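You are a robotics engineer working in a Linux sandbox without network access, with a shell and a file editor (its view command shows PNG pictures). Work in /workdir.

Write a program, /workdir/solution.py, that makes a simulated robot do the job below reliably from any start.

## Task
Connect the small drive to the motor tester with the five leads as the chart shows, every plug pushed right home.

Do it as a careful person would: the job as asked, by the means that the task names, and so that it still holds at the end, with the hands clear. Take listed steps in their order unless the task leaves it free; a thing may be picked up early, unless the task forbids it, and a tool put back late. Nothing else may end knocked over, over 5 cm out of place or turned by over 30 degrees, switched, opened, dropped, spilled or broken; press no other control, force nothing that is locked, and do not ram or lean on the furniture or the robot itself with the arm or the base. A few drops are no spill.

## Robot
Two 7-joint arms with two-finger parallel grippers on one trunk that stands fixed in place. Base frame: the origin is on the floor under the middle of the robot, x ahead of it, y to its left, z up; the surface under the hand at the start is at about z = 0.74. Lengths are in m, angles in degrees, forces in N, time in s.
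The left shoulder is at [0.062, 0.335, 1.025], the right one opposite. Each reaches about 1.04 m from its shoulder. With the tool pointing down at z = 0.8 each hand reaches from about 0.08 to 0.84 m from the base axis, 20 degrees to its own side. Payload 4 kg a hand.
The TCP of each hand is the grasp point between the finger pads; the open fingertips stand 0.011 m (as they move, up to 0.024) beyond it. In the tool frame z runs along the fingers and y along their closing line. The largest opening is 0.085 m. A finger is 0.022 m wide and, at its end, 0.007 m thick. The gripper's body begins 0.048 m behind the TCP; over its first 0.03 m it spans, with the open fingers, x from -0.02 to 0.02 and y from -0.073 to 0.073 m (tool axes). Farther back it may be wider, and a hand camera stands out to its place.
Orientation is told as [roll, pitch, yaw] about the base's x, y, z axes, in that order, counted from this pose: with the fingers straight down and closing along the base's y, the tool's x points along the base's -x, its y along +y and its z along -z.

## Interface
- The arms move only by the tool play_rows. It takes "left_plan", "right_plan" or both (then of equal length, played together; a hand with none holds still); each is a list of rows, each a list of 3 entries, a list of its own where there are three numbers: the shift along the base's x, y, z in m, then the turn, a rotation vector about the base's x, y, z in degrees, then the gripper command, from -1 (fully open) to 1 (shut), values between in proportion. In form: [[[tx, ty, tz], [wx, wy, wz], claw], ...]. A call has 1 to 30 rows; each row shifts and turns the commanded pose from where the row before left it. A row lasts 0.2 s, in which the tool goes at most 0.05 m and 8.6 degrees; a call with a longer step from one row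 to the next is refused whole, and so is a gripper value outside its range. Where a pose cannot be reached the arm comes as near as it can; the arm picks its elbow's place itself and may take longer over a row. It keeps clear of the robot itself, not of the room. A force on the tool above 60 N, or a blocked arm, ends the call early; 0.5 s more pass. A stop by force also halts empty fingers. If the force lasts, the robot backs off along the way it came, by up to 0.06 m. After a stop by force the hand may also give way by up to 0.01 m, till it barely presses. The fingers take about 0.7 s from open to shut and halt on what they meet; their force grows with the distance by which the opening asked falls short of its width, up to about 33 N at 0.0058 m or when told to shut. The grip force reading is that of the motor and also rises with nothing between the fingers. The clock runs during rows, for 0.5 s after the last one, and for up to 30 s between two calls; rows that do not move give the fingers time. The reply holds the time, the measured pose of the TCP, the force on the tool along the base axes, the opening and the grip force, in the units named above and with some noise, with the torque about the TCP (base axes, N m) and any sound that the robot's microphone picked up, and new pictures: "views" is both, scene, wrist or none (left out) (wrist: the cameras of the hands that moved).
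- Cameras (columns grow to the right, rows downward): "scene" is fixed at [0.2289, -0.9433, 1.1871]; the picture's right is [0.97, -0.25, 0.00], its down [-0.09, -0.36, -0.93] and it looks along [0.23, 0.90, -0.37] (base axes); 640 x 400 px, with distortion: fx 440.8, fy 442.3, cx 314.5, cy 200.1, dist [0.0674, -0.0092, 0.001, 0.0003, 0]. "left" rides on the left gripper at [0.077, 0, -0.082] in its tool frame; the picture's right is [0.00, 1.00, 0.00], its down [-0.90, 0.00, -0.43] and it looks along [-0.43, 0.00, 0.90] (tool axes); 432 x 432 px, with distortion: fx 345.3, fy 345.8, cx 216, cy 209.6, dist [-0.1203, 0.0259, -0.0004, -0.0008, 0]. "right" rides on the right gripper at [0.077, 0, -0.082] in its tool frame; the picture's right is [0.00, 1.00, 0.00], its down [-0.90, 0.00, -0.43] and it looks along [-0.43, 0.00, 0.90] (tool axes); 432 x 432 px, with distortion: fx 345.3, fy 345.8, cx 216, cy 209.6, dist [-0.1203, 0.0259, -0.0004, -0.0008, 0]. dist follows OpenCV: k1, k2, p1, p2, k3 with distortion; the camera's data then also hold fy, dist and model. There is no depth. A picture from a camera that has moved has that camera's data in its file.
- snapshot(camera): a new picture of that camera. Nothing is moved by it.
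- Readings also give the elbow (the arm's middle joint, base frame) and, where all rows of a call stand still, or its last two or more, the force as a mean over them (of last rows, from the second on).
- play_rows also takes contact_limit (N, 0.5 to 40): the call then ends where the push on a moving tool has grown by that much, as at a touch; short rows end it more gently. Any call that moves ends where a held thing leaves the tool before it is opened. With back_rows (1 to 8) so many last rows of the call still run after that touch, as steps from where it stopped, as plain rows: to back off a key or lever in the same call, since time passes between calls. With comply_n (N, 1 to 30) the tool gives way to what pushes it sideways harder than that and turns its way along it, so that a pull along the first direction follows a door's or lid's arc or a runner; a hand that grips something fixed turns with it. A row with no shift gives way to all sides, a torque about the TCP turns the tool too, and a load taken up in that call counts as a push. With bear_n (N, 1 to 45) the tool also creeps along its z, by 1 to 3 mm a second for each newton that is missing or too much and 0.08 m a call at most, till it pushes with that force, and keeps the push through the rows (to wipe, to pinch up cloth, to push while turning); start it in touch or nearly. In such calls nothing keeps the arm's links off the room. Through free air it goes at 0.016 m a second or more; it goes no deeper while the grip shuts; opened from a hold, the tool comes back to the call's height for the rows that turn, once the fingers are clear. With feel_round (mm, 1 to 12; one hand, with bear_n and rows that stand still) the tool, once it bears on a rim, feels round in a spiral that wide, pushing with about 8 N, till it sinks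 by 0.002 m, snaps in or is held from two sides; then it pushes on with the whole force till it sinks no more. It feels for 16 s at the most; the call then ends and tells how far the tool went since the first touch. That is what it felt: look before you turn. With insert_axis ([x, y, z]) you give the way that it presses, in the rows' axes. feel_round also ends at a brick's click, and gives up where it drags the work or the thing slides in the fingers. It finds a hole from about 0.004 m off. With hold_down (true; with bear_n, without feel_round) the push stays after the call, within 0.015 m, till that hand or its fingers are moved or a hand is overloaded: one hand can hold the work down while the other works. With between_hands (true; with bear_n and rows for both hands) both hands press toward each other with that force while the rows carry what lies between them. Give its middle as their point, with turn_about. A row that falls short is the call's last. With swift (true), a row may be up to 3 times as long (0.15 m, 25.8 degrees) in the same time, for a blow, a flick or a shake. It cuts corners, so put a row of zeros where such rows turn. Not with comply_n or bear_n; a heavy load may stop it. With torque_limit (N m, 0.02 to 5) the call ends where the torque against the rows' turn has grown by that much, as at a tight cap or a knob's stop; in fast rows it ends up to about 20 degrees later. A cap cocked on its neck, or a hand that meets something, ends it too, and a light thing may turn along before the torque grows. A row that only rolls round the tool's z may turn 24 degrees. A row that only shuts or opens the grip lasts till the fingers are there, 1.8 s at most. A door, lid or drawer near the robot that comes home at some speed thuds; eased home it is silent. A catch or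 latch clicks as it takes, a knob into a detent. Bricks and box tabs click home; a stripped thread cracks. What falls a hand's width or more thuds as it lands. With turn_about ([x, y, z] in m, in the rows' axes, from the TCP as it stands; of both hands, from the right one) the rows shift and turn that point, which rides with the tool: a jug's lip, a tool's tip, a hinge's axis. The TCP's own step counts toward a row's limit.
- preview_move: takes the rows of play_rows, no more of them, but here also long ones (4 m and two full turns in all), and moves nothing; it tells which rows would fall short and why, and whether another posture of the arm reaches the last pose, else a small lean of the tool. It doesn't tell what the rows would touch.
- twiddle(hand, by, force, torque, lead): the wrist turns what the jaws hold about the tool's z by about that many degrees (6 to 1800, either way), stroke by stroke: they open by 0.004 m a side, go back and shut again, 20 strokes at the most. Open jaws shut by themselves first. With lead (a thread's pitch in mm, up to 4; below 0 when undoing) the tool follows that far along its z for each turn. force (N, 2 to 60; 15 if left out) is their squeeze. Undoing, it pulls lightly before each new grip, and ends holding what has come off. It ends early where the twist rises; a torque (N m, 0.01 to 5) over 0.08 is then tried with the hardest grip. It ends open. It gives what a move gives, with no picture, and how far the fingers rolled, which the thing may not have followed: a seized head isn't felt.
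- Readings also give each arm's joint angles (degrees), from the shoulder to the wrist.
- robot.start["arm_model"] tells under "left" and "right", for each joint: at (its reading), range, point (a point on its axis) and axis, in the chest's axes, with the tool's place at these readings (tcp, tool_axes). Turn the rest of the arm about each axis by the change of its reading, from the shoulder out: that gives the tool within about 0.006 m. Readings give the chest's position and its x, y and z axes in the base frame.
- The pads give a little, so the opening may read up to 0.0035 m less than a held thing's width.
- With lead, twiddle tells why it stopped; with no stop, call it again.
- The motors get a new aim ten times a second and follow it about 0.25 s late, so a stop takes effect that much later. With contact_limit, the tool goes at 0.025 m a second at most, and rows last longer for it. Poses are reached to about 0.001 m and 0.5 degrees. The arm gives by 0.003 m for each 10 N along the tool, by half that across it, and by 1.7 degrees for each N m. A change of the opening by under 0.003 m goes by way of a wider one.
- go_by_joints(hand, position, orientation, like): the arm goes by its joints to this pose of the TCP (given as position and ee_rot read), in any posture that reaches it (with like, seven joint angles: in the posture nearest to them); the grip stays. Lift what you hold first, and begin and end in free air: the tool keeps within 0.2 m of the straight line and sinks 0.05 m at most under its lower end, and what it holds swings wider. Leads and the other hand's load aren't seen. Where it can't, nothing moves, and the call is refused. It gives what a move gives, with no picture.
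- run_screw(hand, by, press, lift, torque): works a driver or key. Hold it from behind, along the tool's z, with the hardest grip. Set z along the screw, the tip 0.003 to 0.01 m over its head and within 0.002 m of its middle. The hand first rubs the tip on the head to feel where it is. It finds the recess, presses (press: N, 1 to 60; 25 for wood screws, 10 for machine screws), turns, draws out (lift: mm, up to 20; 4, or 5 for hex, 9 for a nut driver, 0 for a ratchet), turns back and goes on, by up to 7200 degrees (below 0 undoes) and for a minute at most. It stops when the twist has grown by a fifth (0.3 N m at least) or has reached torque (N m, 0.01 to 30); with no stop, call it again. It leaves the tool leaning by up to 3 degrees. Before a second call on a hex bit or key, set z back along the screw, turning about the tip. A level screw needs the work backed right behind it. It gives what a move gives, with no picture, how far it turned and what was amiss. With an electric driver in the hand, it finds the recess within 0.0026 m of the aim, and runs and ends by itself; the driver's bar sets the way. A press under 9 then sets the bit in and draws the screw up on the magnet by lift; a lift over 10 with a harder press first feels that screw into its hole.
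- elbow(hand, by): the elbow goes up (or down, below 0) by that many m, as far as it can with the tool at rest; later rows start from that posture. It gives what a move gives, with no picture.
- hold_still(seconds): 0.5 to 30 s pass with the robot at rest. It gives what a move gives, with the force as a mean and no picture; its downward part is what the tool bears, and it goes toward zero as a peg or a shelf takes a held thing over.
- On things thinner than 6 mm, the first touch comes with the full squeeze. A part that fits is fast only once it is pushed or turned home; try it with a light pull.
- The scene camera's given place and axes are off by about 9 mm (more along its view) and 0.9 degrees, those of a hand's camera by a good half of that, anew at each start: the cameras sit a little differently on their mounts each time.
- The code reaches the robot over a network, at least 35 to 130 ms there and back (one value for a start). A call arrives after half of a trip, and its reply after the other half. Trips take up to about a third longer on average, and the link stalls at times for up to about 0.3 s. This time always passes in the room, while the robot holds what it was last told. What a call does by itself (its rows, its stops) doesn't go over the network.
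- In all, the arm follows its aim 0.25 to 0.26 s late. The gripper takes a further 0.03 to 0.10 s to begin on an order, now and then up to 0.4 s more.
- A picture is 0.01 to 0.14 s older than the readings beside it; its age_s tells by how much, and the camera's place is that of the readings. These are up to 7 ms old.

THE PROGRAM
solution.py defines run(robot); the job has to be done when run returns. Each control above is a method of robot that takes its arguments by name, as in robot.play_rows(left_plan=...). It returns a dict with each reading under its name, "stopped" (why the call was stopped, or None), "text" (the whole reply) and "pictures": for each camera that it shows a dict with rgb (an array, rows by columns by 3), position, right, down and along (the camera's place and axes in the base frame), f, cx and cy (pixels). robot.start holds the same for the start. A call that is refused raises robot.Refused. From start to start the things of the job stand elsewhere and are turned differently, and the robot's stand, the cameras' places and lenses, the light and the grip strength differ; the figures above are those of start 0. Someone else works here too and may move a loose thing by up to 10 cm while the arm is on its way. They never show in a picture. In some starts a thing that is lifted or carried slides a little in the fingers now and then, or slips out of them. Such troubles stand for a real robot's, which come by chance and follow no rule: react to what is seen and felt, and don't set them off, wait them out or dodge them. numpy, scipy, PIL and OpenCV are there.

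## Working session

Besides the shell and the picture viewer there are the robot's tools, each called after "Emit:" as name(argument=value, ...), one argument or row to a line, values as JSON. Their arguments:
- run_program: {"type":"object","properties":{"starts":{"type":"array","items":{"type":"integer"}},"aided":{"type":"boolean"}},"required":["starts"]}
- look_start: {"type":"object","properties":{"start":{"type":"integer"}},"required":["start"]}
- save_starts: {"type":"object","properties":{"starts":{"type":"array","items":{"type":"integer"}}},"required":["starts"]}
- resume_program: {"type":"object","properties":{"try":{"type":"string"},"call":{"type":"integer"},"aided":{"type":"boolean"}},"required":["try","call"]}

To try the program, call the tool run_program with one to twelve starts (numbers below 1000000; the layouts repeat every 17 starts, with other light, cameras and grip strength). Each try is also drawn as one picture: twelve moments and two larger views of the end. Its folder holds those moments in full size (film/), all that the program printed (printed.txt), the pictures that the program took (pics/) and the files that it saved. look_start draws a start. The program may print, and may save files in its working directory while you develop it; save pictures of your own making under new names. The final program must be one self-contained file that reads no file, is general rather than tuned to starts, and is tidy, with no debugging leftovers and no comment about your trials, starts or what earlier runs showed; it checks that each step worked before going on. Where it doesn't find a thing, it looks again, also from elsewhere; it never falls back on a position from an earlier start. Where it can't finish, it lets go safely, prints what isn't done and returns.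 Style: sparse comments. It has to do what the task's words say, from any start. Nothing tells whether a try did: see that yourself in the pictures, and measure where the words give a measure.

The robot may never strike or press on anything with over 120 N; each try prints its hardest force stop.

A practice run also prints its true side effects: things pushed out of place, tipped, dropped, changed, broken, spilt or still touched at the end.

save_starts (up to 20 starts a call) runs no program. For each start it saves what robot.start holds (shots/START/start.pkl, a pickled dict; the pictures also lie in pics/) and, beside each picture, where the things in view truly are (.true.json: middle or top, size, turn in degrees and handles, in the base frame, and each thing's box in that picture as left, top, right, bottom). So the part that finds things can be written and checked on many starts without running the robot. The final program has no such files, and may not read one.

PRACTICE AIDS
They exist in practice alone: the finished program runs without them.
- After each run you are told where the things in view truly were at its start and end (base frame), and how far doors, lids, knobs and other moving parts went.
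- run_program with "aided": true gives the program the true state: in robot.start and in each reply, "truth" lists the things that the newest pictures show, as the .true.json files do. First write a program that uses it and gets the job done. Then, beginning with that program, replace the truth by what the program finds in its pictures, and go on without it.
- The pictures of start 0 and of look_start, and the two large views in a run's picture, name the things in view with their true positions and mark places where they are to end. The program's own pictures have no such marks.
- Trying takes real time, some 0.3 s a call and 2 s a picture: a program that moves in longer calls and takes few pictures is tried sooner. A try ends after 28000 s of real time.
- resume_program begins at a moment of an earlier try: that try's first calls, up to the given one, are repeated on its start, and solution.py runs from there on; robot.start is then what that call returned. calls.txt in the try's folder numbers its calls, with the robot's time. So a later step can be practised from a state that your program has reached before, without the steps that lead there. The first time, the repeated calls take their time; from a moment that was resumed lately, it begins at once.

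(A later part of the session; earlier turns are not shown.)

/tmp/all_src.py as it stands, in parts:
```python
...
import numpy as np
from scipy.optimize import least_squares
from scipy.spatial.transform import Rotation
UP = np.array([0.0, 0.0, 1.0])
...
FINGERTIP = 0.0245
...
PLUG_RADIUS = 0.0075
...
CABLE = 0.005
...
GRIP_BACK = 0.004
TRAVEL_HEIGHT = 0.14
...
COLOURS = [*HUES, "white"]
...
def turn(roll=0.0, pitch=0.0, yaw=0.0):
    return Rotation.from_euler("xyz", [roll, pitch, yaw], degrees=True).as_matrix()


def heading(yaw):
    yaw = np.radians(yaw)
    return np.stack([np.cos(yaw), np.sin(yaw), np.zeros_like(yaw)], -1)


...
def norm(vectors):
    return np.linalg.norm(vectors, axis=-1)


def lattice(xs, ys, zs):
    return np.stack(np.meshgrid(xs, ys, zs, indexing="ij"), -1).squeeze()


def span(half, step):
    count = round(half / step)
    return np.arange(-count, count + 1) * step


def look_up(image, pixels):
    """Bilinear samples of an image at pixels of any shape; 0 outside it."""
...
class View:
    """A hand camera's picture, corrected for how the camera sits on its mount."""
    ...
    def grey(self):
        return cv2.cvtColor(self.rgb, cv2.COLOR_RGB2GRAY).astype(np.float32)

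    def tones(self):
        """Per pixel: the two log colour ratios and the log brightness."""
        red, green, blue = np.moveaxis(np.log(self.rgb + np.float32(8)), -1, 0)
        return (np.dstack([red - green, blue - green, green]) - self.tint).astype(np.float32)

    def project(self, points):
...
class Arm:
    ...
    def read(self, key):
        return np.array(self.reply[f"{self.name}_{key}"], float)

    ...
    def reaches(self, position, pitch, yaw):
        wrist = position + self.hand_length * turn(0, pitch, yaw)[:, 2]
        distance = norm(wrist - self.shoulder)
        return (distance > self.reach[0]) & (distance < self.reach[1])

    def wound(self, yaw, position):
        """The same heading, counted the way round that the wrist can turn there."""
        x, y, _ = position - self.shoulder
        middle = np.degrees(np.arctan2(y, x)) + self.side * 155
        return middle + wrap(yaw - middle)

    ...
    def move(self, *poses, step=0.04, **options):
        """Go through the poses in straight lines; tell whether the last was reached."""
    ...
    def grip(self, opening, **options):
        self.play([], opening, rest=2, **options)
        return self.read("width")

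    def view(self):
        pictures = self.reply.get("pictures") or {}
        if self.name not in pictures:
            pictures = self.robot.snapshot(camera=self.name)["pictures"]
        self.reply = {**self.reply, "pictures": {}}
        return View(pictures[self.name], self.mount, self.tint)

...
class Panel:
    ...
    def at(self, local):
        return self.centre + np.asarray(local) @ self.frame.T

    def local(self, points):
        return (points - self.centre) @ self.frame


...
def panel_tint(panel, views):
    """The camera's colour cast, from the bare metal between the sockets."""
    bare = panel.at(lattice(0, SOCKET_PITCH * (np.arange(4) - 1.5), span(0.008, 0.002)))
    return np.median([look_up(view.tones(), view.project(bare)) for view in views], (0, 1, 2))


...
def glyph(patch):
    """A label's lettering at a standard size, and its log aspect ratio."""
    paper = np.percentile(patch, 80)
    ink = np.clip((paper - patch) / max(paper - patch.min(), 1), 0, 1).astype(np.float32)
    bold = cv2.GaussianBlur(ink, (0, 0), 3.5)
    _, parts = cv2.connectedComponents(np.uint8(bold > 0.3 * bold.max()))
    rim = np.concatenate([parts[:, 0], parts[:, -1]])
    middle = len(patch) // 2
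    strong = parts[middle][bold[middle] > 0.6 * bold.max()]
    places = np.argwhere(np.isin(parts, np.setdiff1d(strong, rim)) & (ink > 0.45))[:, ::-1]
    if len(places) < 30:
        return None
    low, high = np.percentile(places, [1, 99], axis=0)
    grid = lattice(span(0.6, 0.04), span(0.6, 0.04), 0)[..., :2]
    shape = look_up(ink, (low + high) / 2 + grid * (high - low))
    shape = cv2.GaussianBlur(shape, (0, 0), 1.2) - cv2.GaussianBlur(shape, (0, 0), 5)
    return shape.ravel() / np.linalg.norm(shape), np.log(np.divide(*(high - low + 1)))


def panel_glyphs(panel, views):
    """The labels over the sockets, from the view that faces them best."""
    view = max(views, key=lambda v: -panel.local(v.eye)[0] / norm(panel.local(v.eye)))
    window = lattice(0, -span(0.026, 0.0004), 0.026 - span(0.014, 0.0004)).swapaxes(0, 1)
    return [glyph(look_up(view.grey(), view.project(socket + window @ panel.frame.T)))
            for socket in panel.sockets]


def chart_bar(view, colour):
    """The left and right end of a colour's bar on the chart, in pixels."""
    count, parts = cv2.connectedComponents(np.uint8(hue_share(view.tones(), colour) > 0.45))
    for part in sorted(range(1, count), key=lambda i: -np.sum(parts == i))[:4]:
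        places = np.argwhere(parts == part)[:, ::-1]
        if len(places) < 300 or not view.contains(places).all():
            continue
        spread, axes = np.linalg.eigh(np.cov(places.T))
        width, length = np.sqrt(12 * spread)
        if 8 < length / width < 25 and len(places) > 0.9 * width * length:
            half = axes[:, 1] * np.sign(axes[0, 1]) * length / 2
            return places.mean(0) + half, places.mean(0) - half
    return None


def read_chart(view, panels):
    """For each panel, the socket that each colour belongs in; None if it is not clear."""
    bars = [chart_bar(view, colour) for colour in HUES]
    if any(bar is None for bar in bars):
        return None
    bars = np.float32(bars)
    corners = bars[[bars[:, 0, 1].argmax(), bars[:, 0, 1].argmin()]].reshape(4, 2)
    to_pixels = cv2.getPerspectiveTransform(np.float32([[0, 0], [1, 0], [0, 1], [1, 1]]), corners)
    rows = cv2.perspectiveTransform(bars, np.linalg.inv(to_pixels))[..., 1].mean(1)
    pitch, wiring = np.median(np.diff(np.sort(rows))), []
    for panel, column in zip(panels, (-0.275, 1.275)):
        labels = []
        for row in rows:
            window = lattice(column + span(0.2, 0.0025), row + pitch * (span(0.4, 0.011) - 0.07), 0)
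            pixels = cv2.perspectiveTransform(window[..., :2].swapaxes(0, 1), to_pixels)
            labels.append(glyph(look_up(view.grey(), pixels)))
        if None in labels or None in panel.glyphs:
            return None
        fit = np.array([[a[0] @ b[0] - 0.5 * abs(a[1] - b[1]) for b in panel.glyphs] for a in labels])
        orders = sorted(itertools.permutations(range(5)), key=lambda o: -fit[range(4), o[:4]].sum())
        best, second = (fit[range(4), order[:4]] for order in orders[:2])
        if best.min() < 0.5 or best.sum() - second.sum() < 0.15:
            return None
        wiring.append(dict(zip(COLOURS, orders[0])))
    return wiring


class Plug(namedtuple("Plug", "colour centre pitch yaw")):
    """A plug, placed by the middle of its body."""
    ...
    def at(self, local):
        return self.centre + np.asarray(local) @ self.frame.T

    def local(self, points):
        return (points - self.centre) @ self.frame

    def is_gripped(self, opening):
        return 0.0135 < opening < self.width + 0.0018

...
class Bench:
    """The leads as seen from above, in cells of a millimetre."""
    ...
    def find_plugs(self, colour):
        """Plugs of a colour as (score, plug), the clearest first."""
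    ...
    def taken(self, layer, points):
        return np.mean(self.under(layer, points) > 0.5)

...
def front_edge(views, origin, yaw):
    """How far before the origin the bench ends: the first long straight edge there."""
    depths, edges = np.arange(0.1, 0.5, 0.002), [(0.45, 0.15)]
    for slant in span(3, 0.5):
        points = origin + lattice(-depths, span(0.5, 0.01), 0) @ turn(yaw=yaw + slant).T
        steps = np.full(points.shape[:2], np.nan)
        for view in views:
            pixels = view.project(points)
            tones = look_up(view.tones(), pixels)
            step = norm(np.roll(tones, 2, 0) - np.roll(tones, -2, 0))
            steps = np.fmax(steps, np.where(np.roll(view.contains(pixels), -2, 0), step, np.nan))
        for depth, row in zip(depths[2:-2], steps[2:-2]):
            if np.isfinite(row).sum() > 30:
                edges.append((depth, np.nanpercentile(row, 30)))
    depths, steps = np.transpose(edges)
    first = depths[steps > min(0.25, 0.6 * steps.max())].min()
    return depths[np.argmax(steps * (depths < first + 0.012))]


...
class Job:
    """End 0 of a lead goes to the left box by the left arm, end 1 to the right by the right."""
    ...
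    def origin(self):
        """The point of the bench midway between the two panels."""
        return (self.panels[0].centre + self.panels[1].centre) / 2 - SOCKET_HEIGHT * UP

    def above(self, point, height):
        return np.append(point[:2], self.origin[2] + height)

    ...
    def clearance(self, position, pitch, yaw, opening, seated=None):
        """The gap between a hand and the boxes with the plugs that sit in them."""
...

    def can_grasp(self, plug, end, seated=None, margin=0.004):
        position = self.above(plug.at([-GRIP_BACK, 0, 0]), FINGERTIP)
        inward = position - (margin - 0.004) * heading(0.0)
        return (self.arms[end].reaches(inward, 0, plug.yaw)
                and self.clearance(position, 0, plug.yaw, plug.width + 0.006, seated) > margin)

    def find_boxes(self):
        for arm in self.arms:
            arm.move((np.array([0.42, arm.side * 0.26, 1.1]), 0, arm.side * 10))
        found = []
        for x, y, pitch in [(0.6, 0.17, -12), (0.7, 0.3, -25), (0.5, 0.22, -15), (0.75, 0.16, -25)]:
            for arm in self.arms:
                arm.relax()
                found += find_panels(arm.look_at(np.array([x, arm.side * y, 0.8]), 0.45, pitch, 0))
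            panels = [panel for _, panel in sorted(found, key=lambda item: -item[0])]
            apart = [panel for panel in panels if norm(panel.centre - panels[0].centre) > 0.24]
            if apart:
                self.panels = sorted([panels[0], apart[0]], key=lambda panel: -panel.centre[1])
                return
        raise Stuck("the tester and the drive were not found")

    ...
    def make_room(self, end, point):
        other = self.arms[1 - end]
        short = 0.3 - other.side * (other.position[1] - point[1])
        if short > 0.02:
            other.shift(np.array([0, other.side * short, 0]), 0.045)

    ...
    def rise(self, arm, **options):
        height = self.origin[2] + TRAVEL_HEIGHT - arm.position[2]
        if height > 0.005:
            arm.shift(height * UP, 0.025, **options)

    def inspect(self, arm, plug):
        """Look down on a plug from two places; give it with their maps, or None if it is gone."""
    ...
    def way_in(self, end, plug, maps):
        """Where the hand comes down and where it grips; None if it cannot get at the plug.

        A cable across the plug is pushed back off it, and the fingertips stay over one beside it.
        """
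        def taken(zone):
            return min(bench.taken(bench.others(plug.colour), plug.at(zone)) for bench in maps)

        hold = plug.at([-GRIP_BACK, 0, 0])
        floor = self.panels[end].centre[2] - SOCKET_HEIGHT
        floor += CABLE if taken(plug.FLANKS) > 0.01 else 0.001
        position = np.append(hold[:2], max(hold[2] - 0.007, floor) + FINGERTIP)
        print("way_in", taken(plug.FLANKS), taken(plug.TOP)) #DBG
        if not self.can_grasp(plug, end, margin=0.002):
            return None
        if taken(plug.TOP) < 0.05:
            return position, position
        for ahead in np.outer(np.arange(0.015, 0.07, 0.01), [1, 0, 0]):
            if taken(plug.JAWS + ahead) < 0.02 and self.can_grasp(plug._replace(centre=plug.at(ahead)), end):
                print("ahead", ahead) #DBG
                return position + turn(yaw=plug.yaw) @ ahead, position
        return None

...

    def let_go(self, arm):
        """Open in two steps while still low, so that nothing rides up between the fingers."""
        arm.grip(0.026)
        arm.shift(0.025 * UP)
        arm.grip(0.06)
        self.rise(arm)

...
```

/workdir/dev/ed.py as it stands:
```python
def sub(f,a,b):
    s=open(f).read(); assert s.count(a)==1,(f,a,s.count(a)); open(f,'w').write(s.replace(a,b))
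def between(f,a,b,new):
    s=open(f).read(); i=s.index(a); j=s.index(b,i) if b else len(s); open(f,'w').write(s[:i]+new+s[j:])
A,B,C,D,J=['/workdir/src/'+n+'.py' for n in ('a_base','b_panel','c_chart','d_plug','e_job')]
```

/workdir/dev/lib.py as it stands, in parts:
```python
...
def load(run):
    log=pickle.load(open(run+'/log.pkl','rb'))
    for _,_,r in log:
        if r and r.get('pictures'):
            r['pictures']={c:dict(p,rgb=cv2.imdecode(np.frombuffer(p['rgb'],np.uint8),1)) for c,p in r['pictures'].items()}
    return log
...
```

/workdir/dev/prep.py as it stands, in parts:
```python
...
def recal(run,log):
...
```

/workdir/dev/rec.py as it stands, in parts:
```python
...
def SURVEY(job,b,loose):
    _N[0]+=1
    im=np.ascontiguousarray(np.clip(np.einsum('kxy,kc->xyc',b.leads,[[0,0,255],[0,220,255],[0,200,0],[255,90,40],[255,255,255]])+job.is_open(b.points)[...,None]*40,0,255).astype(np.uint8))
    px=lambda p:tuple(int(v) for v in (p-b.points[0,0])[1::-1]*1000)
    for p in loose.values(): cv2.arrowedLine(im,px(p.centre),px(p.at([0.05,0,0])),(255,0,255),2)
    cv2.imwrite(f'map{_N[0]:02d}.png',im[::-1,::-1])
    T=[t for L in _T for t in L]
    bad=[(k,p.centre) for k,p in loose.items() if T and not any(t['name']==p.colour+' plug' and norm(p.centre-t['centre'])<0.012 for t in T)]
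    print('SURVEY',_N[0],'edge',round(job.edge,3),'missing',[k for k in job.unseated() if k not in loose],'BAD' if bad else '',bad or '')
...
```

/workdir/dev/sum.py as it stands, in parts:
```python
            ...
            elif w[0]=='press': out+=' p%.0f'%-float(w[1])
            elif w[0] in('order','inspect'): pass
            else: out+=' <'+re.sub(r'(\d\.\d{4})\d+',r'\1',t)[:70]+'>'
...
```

View /tmp/a.png

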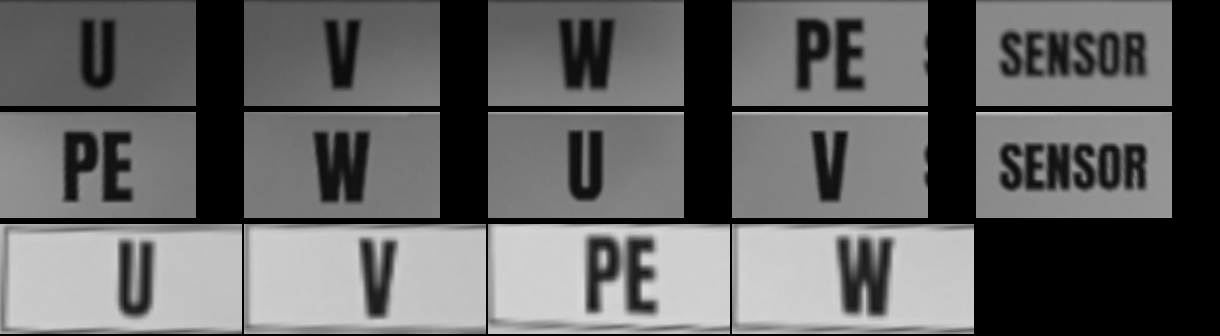

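```bash
cd /workdir && python3 - <<'E'
exec(open('/workdir/dev/ed.py').read())
between(C,'    paper = np.percentile','    bold = ','''    paper = cv2.morphologyEx(cv2.GaussianBlur(patch, (0, 0), 2), cv2.MORPH_CLOSE, np.ones((41, 41)))
    ink = np.maximum(1 - (patch + 1) / (paper + 1), 0)
    ink /= max(ink.max(), 0.1)
''')
between(C,'def panel_glyphs','def chart_bar','''def likeness(label, glyphs):
    """How well the best of these pictures of a label matches another."""
    return max([label[0] @ shape - 0.5 * abs(label[1] - aspect) for shape, aspect in glyphs] + [0])


def panel_glyphs(panel, views):
    """The label over each socket, from the views that face it best."""
    views = sorted(views, key=lambda v: panel.local(v.eye)[0] / norm(panel.local(v.eye)))[:3]
    window = lattice(0, -span(0.026, 0.0004), 0.026 - span(0.014, 0.0004)).swapaxes(0, 1)
    windows = [socket + window @ panel.frame.T for socket in panel.sockets]
    return [[found for view in views if (found := glyph(look_up(view.grey(), view.project(points))))]
            for points in windows]


''')
sub(C,'if None in labels or None in panel.glyphs:','if None in labels:')
sub(C,'[[a[0] @ b[0] - 0.5 * abs(a[1] - b[1]) for b in panel.glyphs] for a in labels]','[[likeness(label, glyphs) for glyphs in panel.glyphs] for label in labels]')
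sub(C,'''        if best.min() < 0.5''','''        print("chart", best.min().round(2), (best.sum() - second.sum()).round(2)) #DBG
        if best.min() < 0.5''')
sub(A,'from scipy.optimize','from scipy.ndimage import median_filter\nfrom scipy.optimize')
sub(D,'tones = look_up(view.tones(), pixels)\n            step','tones = median_filter(look_up(view.tones(), pixels), (13, 1, 1))\n            step')
# pitch-matched grasp
between(J,'    def can_grasp(','    def find_boxes','''    def grasp_pose(self, plug, lowest=0.0):
        """The hand's pose round a plug, with the fingertips no lower than so far over the bench."""
        pitch = max(plug.pitch - np.clip(plug.pitch, 0, 15), -30)
        frame = turn(0, pitch, plug.yaw)
        tips = plug.at([-GRIP_BACK, 0, 0]) - 0.007 * frame[:, 2]
        tips[2] = max(tips[2], self.origin[2] + lowest + 0.011 * abs(frame[2, 0]))
        return tips + FINGERTIP * frame[:, 2], pitch, plug.yaw

    def can_grasp(self, plug, end, seated=None, margin=0.004):
        position, pitch, yaw = self.grasp_pose(plug)
        inward = position - (margin - 0.004) * heading(0.0)
        return (self.arms[end].reaches(inward, pitch, yaw)
                and self.clearance(position, pitch, yaw, plug.width + 0.006, seated) > margin)

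''')
between(J,'        hold = plug.at([-GRIP_BACK, 0, 0])','    def let_go','''        pose = self.grasp_pose(plug, CABLE if taken(plug.FLANKS) > 0.01 else 0.001)
        print("way_in", taken(plug.FLANKS), taken(plug.TOP)) #DBG
        if not self.can_grasp(plug, end, margin=0.002):
            return None
        if taken(plug.TOP) < 0.05:
            return pose[0], pose
        for ahead in np.outer(np.arange(0.015, 0.07, 0.01), [1, 0, 0]):
            shift = turn(yaw=plug.yaw) @ ahead
            if (taken(plug.JAWS + ahead) < 0.02
                    and self.can_grasp(plug._replace(centre=plug.centre + shift), end)):
                print("ahead", ahead[0]) #DBG
                return pose[0] + shift, pose
        return None

    def pick(self, end, plug):
        """Lift a plug by its body; give the pose it was taken in and its place in the hand."""
        arm = self.arms[end]
        self.make_room(end, plug.centre)
        seen = self.inspect(arm, plug)
        if seen is None:
            return None
        plug, way = seen[0], self.way_in(end, *seen)
        if way is None:
            self.misses[plug.colour, end] += 2
            return None
        landing, (position, pitch, yaw) = way
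        yaw = arm.wound(yaw, position)
        if not arm.move((self.above(landing, TRAVEL_HEIGHT), pitch, yaw),
                        opening=plug.width + 0.006, rest=3):
            return None
        arm.move((landing + 0.03 * UP, pitch, yaw), step=0.03)
        arm.move((landing + 0.018 * UP, pitch, yaw), contact_limit=5)
        arm.move((landing, pitch, yaw), (position, pitch, yaw), step=0.004, contact_limit=5)
        if 0.0007 < (high := arm.position[2] - position[2]) < 0.004:
            arm.shift(-high * UP)
        held = Plug(plug.colour, (plug.centre - arm.position) @ arm.frame * [1, 0, 1],
                    plug.pitch - pitch, 0.0)
        x, _, z = held.at([-GRIP_BACK, 0, 0])
        if abs(x) > 0.006 or z < 0.0008 - FINGERTIP:
            self.misses[plug.colour, end] += 1
        elif plug.is_gripped(arm.grip(0.0)):
            self.rise(arm)
            if plug.is_gripped(arm.read("width")):
                return (position, pitch, yaw), held
        print("pick failed", x, z + FINGERTIP, arm.read("width"), arm.position[2]) #DBG
        self.let_go(arm)
        return None

''')
f='/workdir/dev/rec.py'
sub(f,"norm(p.centre-t['centre'])<0.012","norm((p.centre-t['centre'])[:2])<0.012+t['centre'][2]-0.747")
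sub('/workdir/dev/sum.py',"('order','inspect')","('order','inspect','chart')")
E
cat > dev/t_all.py <<'E'
exec(open('/workdir/dev/prep.py').read())
W=[dict(red=0,yellow=1,blue=2,green=3,white=4),dict(green=0,blue=1,red=2,yellow=3,white=4)]
import builtins
M=[]
def print(*a): M.append(a[1:])
for run in sys.argv[1:]:
    log=load(run); C=recal(run,log); cal={h:(m,panel_tint(pn,vs)) for h,(pn,m,vs) in C.items()}; M.clear()
    for h,(pn,m,vs) in C.items(): pn.glyphs=panel_glyphs(pn,vs)
    job=Job.__new__(Job); job.panels=[C['left'][0],C['right'][0]]
    pic=[r['pictures']['right'] for n,k,r in log[1:] if r and 'right' in (r.get('pictures') or {}) and n=='play_rows' and r['right_ee_rot'][1]<-30 and r['right_position'][2]>1.0][0]
    ok=read_chart(View(pic,*cal['right']),job.panels)==W; out=[run[5:],ok,np.min(M,0) if M else None]
    R=[r for n,k,r in log if n=='snapshot'][:2]
    if R:
        V=[View(p,*cal[h]) for r in R for h,p in r['pictures'].items()]
        job.edge=front_edge(V,job.origin,0); b=Bench(V,job.origin+[-0.15,0,PLUG_RADIUS],0.56,1.4,job.is_open)
        S=[[s for s,p in b.find_plugs(c)]+[0,0,0] for c in COLOURS]
        out+=[round(job.edge,3),np.round([s[1] for s in S],2),'false',round(float(max(s[2] for s in S)),2)]
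    builtins.print(*out)
E
python3 dev/t_all.py runs/009* runs/010* runs/012*
```

```text
009_start1 True [0.93 0.32] 0.316 [1.5  1.49 1.5  1.45 1.49] false 0.88
009_start15 True [0.94 0.33] 0.316 [1.5  1.48 1.5  0.   1.48] false 0.0
009_start4 True [0.93 0.37] 0.316 [1.5  1.5  1.45 1.43 1.46] false 0.96
009_start6 True [0.9  0.35] 0.314 [1.36 1.4  1.49 1.33 1.42] false 0.83
010_start10 True [0.95 0.34] 0.314 [1.5  1.5  1.5  1.49 1.49] false 0.0
010_start11 True [0.92 0.37] 0.314 [1.5  1.49 1.48 1.38 1.5 ] false 0.0
010_start12 True [0.92 0.3 ] 0.314 [1.5  1.46 1.47 1.37 1.49] false 0.0
010_start13 True [0.92 0.25] 0.314 [1.5  1.49 1.48 1.5  1.48] false 0.0
010_start14 True [0.9  0.33] 0.314 [1.5  1.42 1.42 1.42 1.49] false 0.0
010_start16 True [0.93 0.32] 0.314 [1.5  1.44 1.47 1.44 1.44] false 0.0
010_start2 True [0.92 0.3 ] 0.316 [1.5  1.49 1.49 1.46 1.5 ] false 0.0
010_start3 True [0.93 0.32] 0.316 [1.49 1.49 1.49 1.35 1.5 ] false 0.0
010_start5 True [0.95 0.32] 0.314 [1.49 1.45 1.37 1.48 1.5 ] false 1.06
010_start7 True [0.94 0.32] 0.316 [1.5  1.49 1.44 1.42 1.49] false 0.9
010_start8 True [0.92 0.32] 0.316 [1.5  1.42 1.49 1.39 1.5 ] false 0.0
010_start9 True [0.92 0.34] 0.314 [1.49 1.49 1.5  1.45 1.5 ] false 0.0
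012_start34 True [0.92 0.36] 0.316 [1.48 1.43 1.47 1.49 1.49] false 0.0
012_start35 True [0.94 0.34] 0.314 [1.5  1.41 1.5  1.38 1.48] false 0.76
012_start36 True [0.94 0.3 ] 0.314 [1.5  1.49 1.49 1.45 1.5 ] false 0.0
012_start38 True [0.9  0.37] 0.314 [1.5  1.5  1.49 1.41 1.49] false 0.0
012_start40 True [0.91 0.41] 0.314 [1.31 1.4  1.5  1.34 1.35] false 0.98
012_start43 True [0.92 0.42] 0.314 [1.49 1.47 1.5  1.45 1.44] false 0.0
012_start46 True [0.95 0.32]
012_start49 True [0.94 0.32] 0.316 [1.5  1.44 1.49 0.   1.49] false 0.0
```

```bash
cd /workdir && wc -l src/*.py && cat src/a_base.py src/b_panel.py
```

```text
  226 src/a_base.py
  111 src/b_panel.py
   84 src/c_chart.py
  225 src/d_plug.py
  568 src/e_job.py
 1214 total
"""Wire the drive to the motor tester with the five leads, as the chart shows.

Lengths are in m and angles in degrees. A hand's frame has x ahead, y to the
left and z up when its fingers point down; a plug's x runs towards its tip.
"""
import itertools
from collections import Counter, namedtuple

import cv2
import numpy as np
from scipy.ndimage import median_filter
from scipy.optimize import least_squares
from scipy.spatial.transform import Rotation

UP = np.array([0.0, 0.0, 1.0])
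BENCH_Z = 0.74

FINGERTIP = 0.0245
FULL_OPENING = 0.085
CAMERA = np.array([-0.077, 0.0, 0.082])
CAMERA_TILT = 25.6

SOCKET_PITCH = 0.045
SOCKET_HEIGHT = 0.057
SOCKET_RADIUS = 0.0107

PLUG_RADIUS = 0.0075
PLUG_FACE = 0.017
PLUG_TAIL = 0.029
CABLE = 0.005
LEAD_LENGTH = 0.5
GRIP_BACK = 0.004
TRAVEL_HEIGHT = 0.14

# Log ratios red/green and blue/green, against a neutral surface.
HUES = {"red": (1.1, -0.06), "yellow": (0.2, -0.85), "green": (-0.9, -0.4), "blue": (-0.76, 0.5)}
COLOURS = [*HUES, "white"]


class Stuck(Exception):
    """The job cannot go on."""


def turn(roll=0.0, pitch=0.0, yaw=0.0):
    return Rotation.from_euler("xyz", [roll, pitch, yaw], degrees=True).as_matrix()


def heading(yaw):
    yaw = np.radians(yaw)
    return np.stack([np.cos(yaw), np.sin(yaw), np.zeros_like(yaw)], -1)


def wrap(angle):
    return (angle + 180) % 360 - 180


def norm(vectors):
    return np.linalg.norm(vectors, axis=-1)


def lattice(xs, ys, zs):
    return np.stack(np.meshgrid(xs, ys, zs, indexing="ij"), -1).squeeze()


def span(half, step):
    count = round(half / step)
    return np.arange(-count, count + 1) * step


def look_up(image, pixels):
    """Bilinear samples of an image at pixels of any shape; 0 outside it."""
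    flat = pixels.reshape(-1, 2).astype(np.float32)
    rows = np.pad(flat, ((0, -len(flat) % 1024), (0, 0))).reshape(-1, 1024, 2)
    values = cv2.remap(image, rows, None, cv2.INTER_LINEAR)
    values = values.reshape(-1, *image.shape[2:])[:len(flat)]
    return values.reshape(pixels.shape[:-1] + image.shape[2:])


class View:
    """A hand camera's picture, corrected for how the camera sits on its mount."""

    def __init__(self, picture, mount, tint=0.0):
        axes = Rotation.from_matrix(np.transpose([picture[k] for k in ("right", "down", "along")]))
        self.picture, self.tint = picture, tint
        self.rgb = np.ascontiguousarray(picture["rgb"])
        self.eye = picture["position"] + axes.apply(mount[:3])
        self.axes = (axes * Rotation.from_rotvec(mount[3:])).as_matrix()

    def grey(self):
        return cv2.cvtColor(self.rgb, cv2.COLOR_RGB2GRAY).astype(np.float32)

    def tones(self):
        """Per pixel: the two log colour ratios and the log brightness."""
        red, green, blue = np.moveaxis(np.log(self.rgb + np.float32(8)), -1, 0)
        return (np.dstack([red - green, blue - green, green]) - self.tint).astype(np.float32)

    def project(self, points):
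        lens = self.picture
        k1, k2, p1, p2, k3 = lens["dist"]
        local = (points - self.eye) @ self.axes
        depth = np.maximum(local[..., 2], 1e-3)
        x, y = np.clip(local[..., 0] / depth, -3, 3), np.clip(local[..., 1] / depth, -3, 3)
        r2 = x * x + y * y
        gain = 1 + r2 * (k1 + r2 * (k2 + r2 * k3))
        u = x * gain + 2 * p1 * x * y + p2 * (r2 + 2 * x * x)
        v = y * gain + 2 * p2 * x * y + p1 * (r2 + 2 * y * y)
        return np.stack([u * lens["f"] + lens["cx"], v * lens["fy"] + lens["cy"]], -1)

    def contains(self, pixels):
        """Whether the pixels lie in the picture and clear of the open fingers."""
        lens = self.picture
        rays = (pixels - [lens["cx"], lens["cy"]]) / lens["f"]
        fingers = (rays[..., 1] > 0.09) & (np.abs(rays[..., 0]) > 0.3 + 0.2 * rays[..., 1])
        return ((pixels > 1) & (pixels < np.array(self.rgb.shape[1::-1]) - 2)).all(-1) & ~fingers


class Arm:
    """One arm. Its poses are (position, pitch, yaw) of the TCP."""

    ELBOW_OUT = np.array([-25, 25, -65, 88, 22, 85, 140])

    def __init__(self, robot, name):
        self.robot, self.name = robot, name
        self.side = 1 if name == "left" else -1
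        self.reply = robot.start
        self.yaw = self.read("ee_rot")[2]
        self.opening = FULL_OPENING
        self.mount = np.zeros(6)
        self.tint = 0.0
        model = robot.start["arm_model"][name]
        _, shoulder, _, elbow, _, wrist, _ = np.array(model["point"])
        self.shoulder = robot.start["chest position"] + shoulder
        self.hand_length = norm(model["tcp"] - wrist)
        upper, fore = norm(elbow - shoulder), norm(wrist - elbow)
        bends = np.radians([model["range"][3][1] - 1, 20])
        self.reach = np.sqrt(upper ** 2 + fore ** 2 + 2 * upper * fore * np.cos(bends))

    def read(self, key):
        return np.array(self.reply[f"{self.name}_{key}"], float)

    @property
    def position(self):
        return self.read("position")

    @property
    def frame(self):
        return turn(*self.read("ee_rot"))

    def reaches(self, position, pitch, yaw):
        wrist = position + self.hand_length * turn(0, pitch, yaw)[:, 2]
        distance = norm(wrist - self.shoulder)
        return (distance > self.reach[0]) & (distance < self.reach[1])

    def wound(self, yaw, position):
        """The same heading, counted the way round that the wrist can turn there."""
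        x, y, _ = position - self.shoulder
        middle = np.degrees(np.arctan2(y, x)) + self.side * 155
        return middle + wrap(yaw - middle)

    def play(self, steps, opening=None, rest=0, look=False, **options):
        if opening is not None:
            self.opening = opening
        claw = 1 - 2 * self.opening / FULL_OPENING
        steps = steps + [(np.zeros(3), np.zeros(3))] * (rest or 2 * look)
        rows = [[shift.tolist(), spin.tolist(), claw] for shift, spin in steps]
        while rows:
            plan, rows = rows[:30], rows[30:]
            if look and not rows:
                options["views"] = "wrist"
            self.reply = self.robot.play_rows(**{f"{self.name}_plan": plan}, **options)
            if self.reply["stopped"] or "out of reach" in self.reply["text"]:
                break
        self.yaw += wrap(self.read("ee_rot")[2] - self.yaw)
        return not rows and not self.reply["stopped"]

    def move(self, *poses, step=0.04, **options):
        """Go through the poses in straight lines; tell whether the last was reached."""
        position, angles = self.position, np.append(self.read("ee_rot")[:2], self.yaw)
        steps = []
        for goal, pitch, yaw in poses:
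            change = np.array([0, pitch, yaw]) - angles
            count = int(max(norm(goal - position) / step, np.abs(change).sum() / 8.4)) + 1
            frames = Rotation.from_euler(
                "xyz", np.linspace(angles, angles + change, count + 1), degrees=True)
            spins = (frames[1:] * frames[:-1].inv()).as_rotvec(degrees=True)
            steps += [((goal - position) / count, spin) for spin in spins]
            position, angles = goal, angles + change
        self.yaw = (self.yaw + angles[2]) / 2
        done = self.play(steps, **options)
        askew = np.abs(wrap(self.read("ee_rot") - angles)).max()
        return done and norm(self.position - position) < 0.008 and askew < 3

    def shift(self, by, step=0.02, **options):
        count = int(norm(by) / step) + 1
        return self.play([(by / count, np.zeros(3))] * count, **options)

    def grip(self, opening, **options):
        self.play([], opening, rest=2, **options)
        return self.read("width")

    def view(self):
        pictures = self.reply.get("pictures") or {}
        if self.name not in pictures:
            pictures = self.robot.snapshot(camera=self.name)["pictures"]
        self.reply = {**self.reply, "pictures": {}}
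        return View(pictures[self.name], self.mount, self.tint)

    def look_at(self, target, distance, pitch, yaw, above=0.0):
        """Take a picture with the target so many degrees from its middle towards the fingers."""
        ray = turn(0, -CAMERA_TILT - above, 0) @ -UP
        position = target - turn(0, pitch, yaw) @ (CAMERA + distance * ray)
        self.move((position, pitch, yaw), opening=FULL_OPENING, rest=4, look=True)
        return self.view()

    def relax(self):
        """Bring the elbow up and out again where the posture has drifted."""
        if np.abs(self.read("joint angles") - self.ELBOW_OUT)[:5].max() < 50:
            return
        try:
            self.reply = self.robot.go_by_joints(
                hand=self.name, position=self.position.tolist(),
                orientation=self.read("ee_rot").tolist(), like=self.ELBOW_OUT.tolist())
        except self.robot.Refused:
            pass


class Panel:
    """A box's front with its row of five sockets; its x points into the box."""

    def __init__(self, centre, yaw):
        self.centre, self.yaw = centre, yaw
        self.frame = turn(yaw=yaw)
        self.sockets = self.at(lattice(0, SOCKET_PITCH * np.arange(2, -3, -1), 0))
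        self.glyphs = []

    def at(self, local):
        return self.centre + np.asarray(local) @ self.frame.T

    def local(self, points):
        return (points - self.centre) @ self.frame


def upright_ring(count):
    return heading(np.arange(count) * 360 / count)[:, [2, 0, 1]]


def disc_contrast(view, centres, frame):
    """How well a dark upright disc on a light ground fits at each centre."""
    grey, contrast = view.grey(), 1.0
    for spoke in upright_ring(8) @ frame.T:
        inner = look_up(grey, view.project(centres + 0.7 * SOCKET_RADIUS * spoke))
        outer = look_up(grey, view.project(centres + 1.3 * SOCKET_RADIUS * spoke))
        contrast = np.minimum(contrast, (outer - inner) / (outer + 10))
    return np.maximum(contrast, 0)


def find_panels(view):
    """Rows of five sockets in a view from above, as (score, panel)."""
    found, step = [], 0.002
    for height in BENCH_Z + SOCKET_HEIGHT + np.array([0, -0.015, 0.015]):
        centres = lattice(np.arange(0.3, 0.9, step), view.eye[1] + span(0.4, step), height)
        contrast = cv2.dilate(disc_contrast(view, centres, np.eye(3)), np.ones((1, 3)))
        for yaw in span(21, 1.5):
            offsets = np.outer(range(-2, 3), heading(yaw + 90)[:2]) * SOCKET_PITCH / step
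            discs = [np.roll(contrast, offset, (0, 1)) for offset in offsets.round().astype(int)]
            score = np.min(discs, 0) + np.mean(discs, 0)
            score[np.min(discs, 0) < 0.1] = 0
            best = np.unravel_index(score.argmax(), score.shape)
            if score[best] > 0.45:
                found.append((score[best], Panel(centres[best], yaw)))
    return found


def measure_socket(view, panel, index):
    """The pixel of a socket's middle, or None where it is not seen whole."""
    window = lattice(0, span(0.02, 0.0005), span(0.02, 0.0005)) @ panel.frame.T
    centres = panel.sockets[index] + window
    contrast = cv2.GaussianBlur(disc_contrast(view, centres, panel.frame), (0, 0), 2)
    if contrast.max() < 0.15:
        return None
    centre = centres.reshape(-1, 3)[contrast.argmax()]
    spokes = upright_ring(48)
    radii = SOCKET_RADIUS + span(0.0025, 0.0001)
    for _ in range(3):
        points = centre + (spokes @ panel.frame.T)[:, None] * radii[:, None]
        profiles = look_up(view.grey(), view.project(points))
        dark, light = np.median(profiles[:, :8]), profiles[:, -5:].mean(1, keepdims=True)
        edge = radii[-1 - (profiles < (dark + light) / 2)[:, ::-1].argmax(1)]
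        terms = np.column_stack([spokes[:, 1:], np.ones(len(spokes))])
        circle = np.linalg.lstsq(terms, edge, rcond=None)[0]
        centre = centre + panel.frame[:, 1:] @ circle[:2]
    if np.std(terms @ circle - edge) > 0.0004 or abs(circle[2] - SOCKET_RADIUS) > 0.001:
        return None
    return view.project(centre)


def adjust(panel, mount, sightings):
    """The panel's pose and the camera's mounting error that best explain the sightings."""
    scale = np.repeat([0.004, 0.008], 3)

    def errors(x):
        sockets = Panel(x[6:9], x[9]).sockets
        misses = [(View(picture, x[:6]).project(sockets[list(seen)]) - list(seen.values())).ravel()
                  for picture, seen in sightings]
        return np.concatenate(misses + [0.2 * x[:6] / scale])

    fit = least_squares(errors, np.r_[mount, panel.centre, panel.yaw], loss="soft_l1",
                        f_scale=0.5, x_scale=np.r_[scale, scale[:3], 1])
    return Panel(fit.x[6:9], fit.x[9]), fit.x[:6], np.std(fit.fun[:-6])


def panel_tint(panel, views):
    """The camera's colour cast, from the bare metal between the sockets."""
    bare = panel.at(lattice(0, SOCKET_PITCH * (np.arange(4) - 1.5), span(0.008, 0.002)))
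    return np.median([look_up(view.tones(), view.project(bare)) for view in views], (0, 1, 2))


def calibrate(arm, panel):
    """Look at a panel from several sides to fix both it and the hand's camera."""
    outlooks = [(0.28, -15, 5, 0), (0.24, -20, 45, 0), (0.24, -36, 0, -8), (0.24, -18, -18, 0),
                (0.24, 5, 20, 10), (0.22, -5, 0, 7), (0.27, -30, 25, 0), (0.26, -10, -10, 5)]
    sightings, views = [], []
    for count, (distance, pitch, yaw, above) in enumerate(outlooks, 1):
        view = arm.look_at(panel.centre, distance, pitch, panel.yaw + arm.side * yaw, above)
        seen = {i: pixel for i in range(5) if (pixel := measure_socket(view, panel, i)) is not None}
        if len(seen) < 3:
            continue
        sightings.append((view.picture, seen))
        panel, arm.mount, error = adjust(panel, arm.mount, sightings)
        if count >= 6 and len(sightings) >= 5 and error < 0.6:
            views = [View(picture, arm.mount) for picture, _ in sightings]
            arm.tint = panel_tint(panel, views)
            panel.glyphs = panel_glyphs(panel, views)
            return panel
    raise Stuck(f"the {arm.name} row of sockets could not be measured")
```

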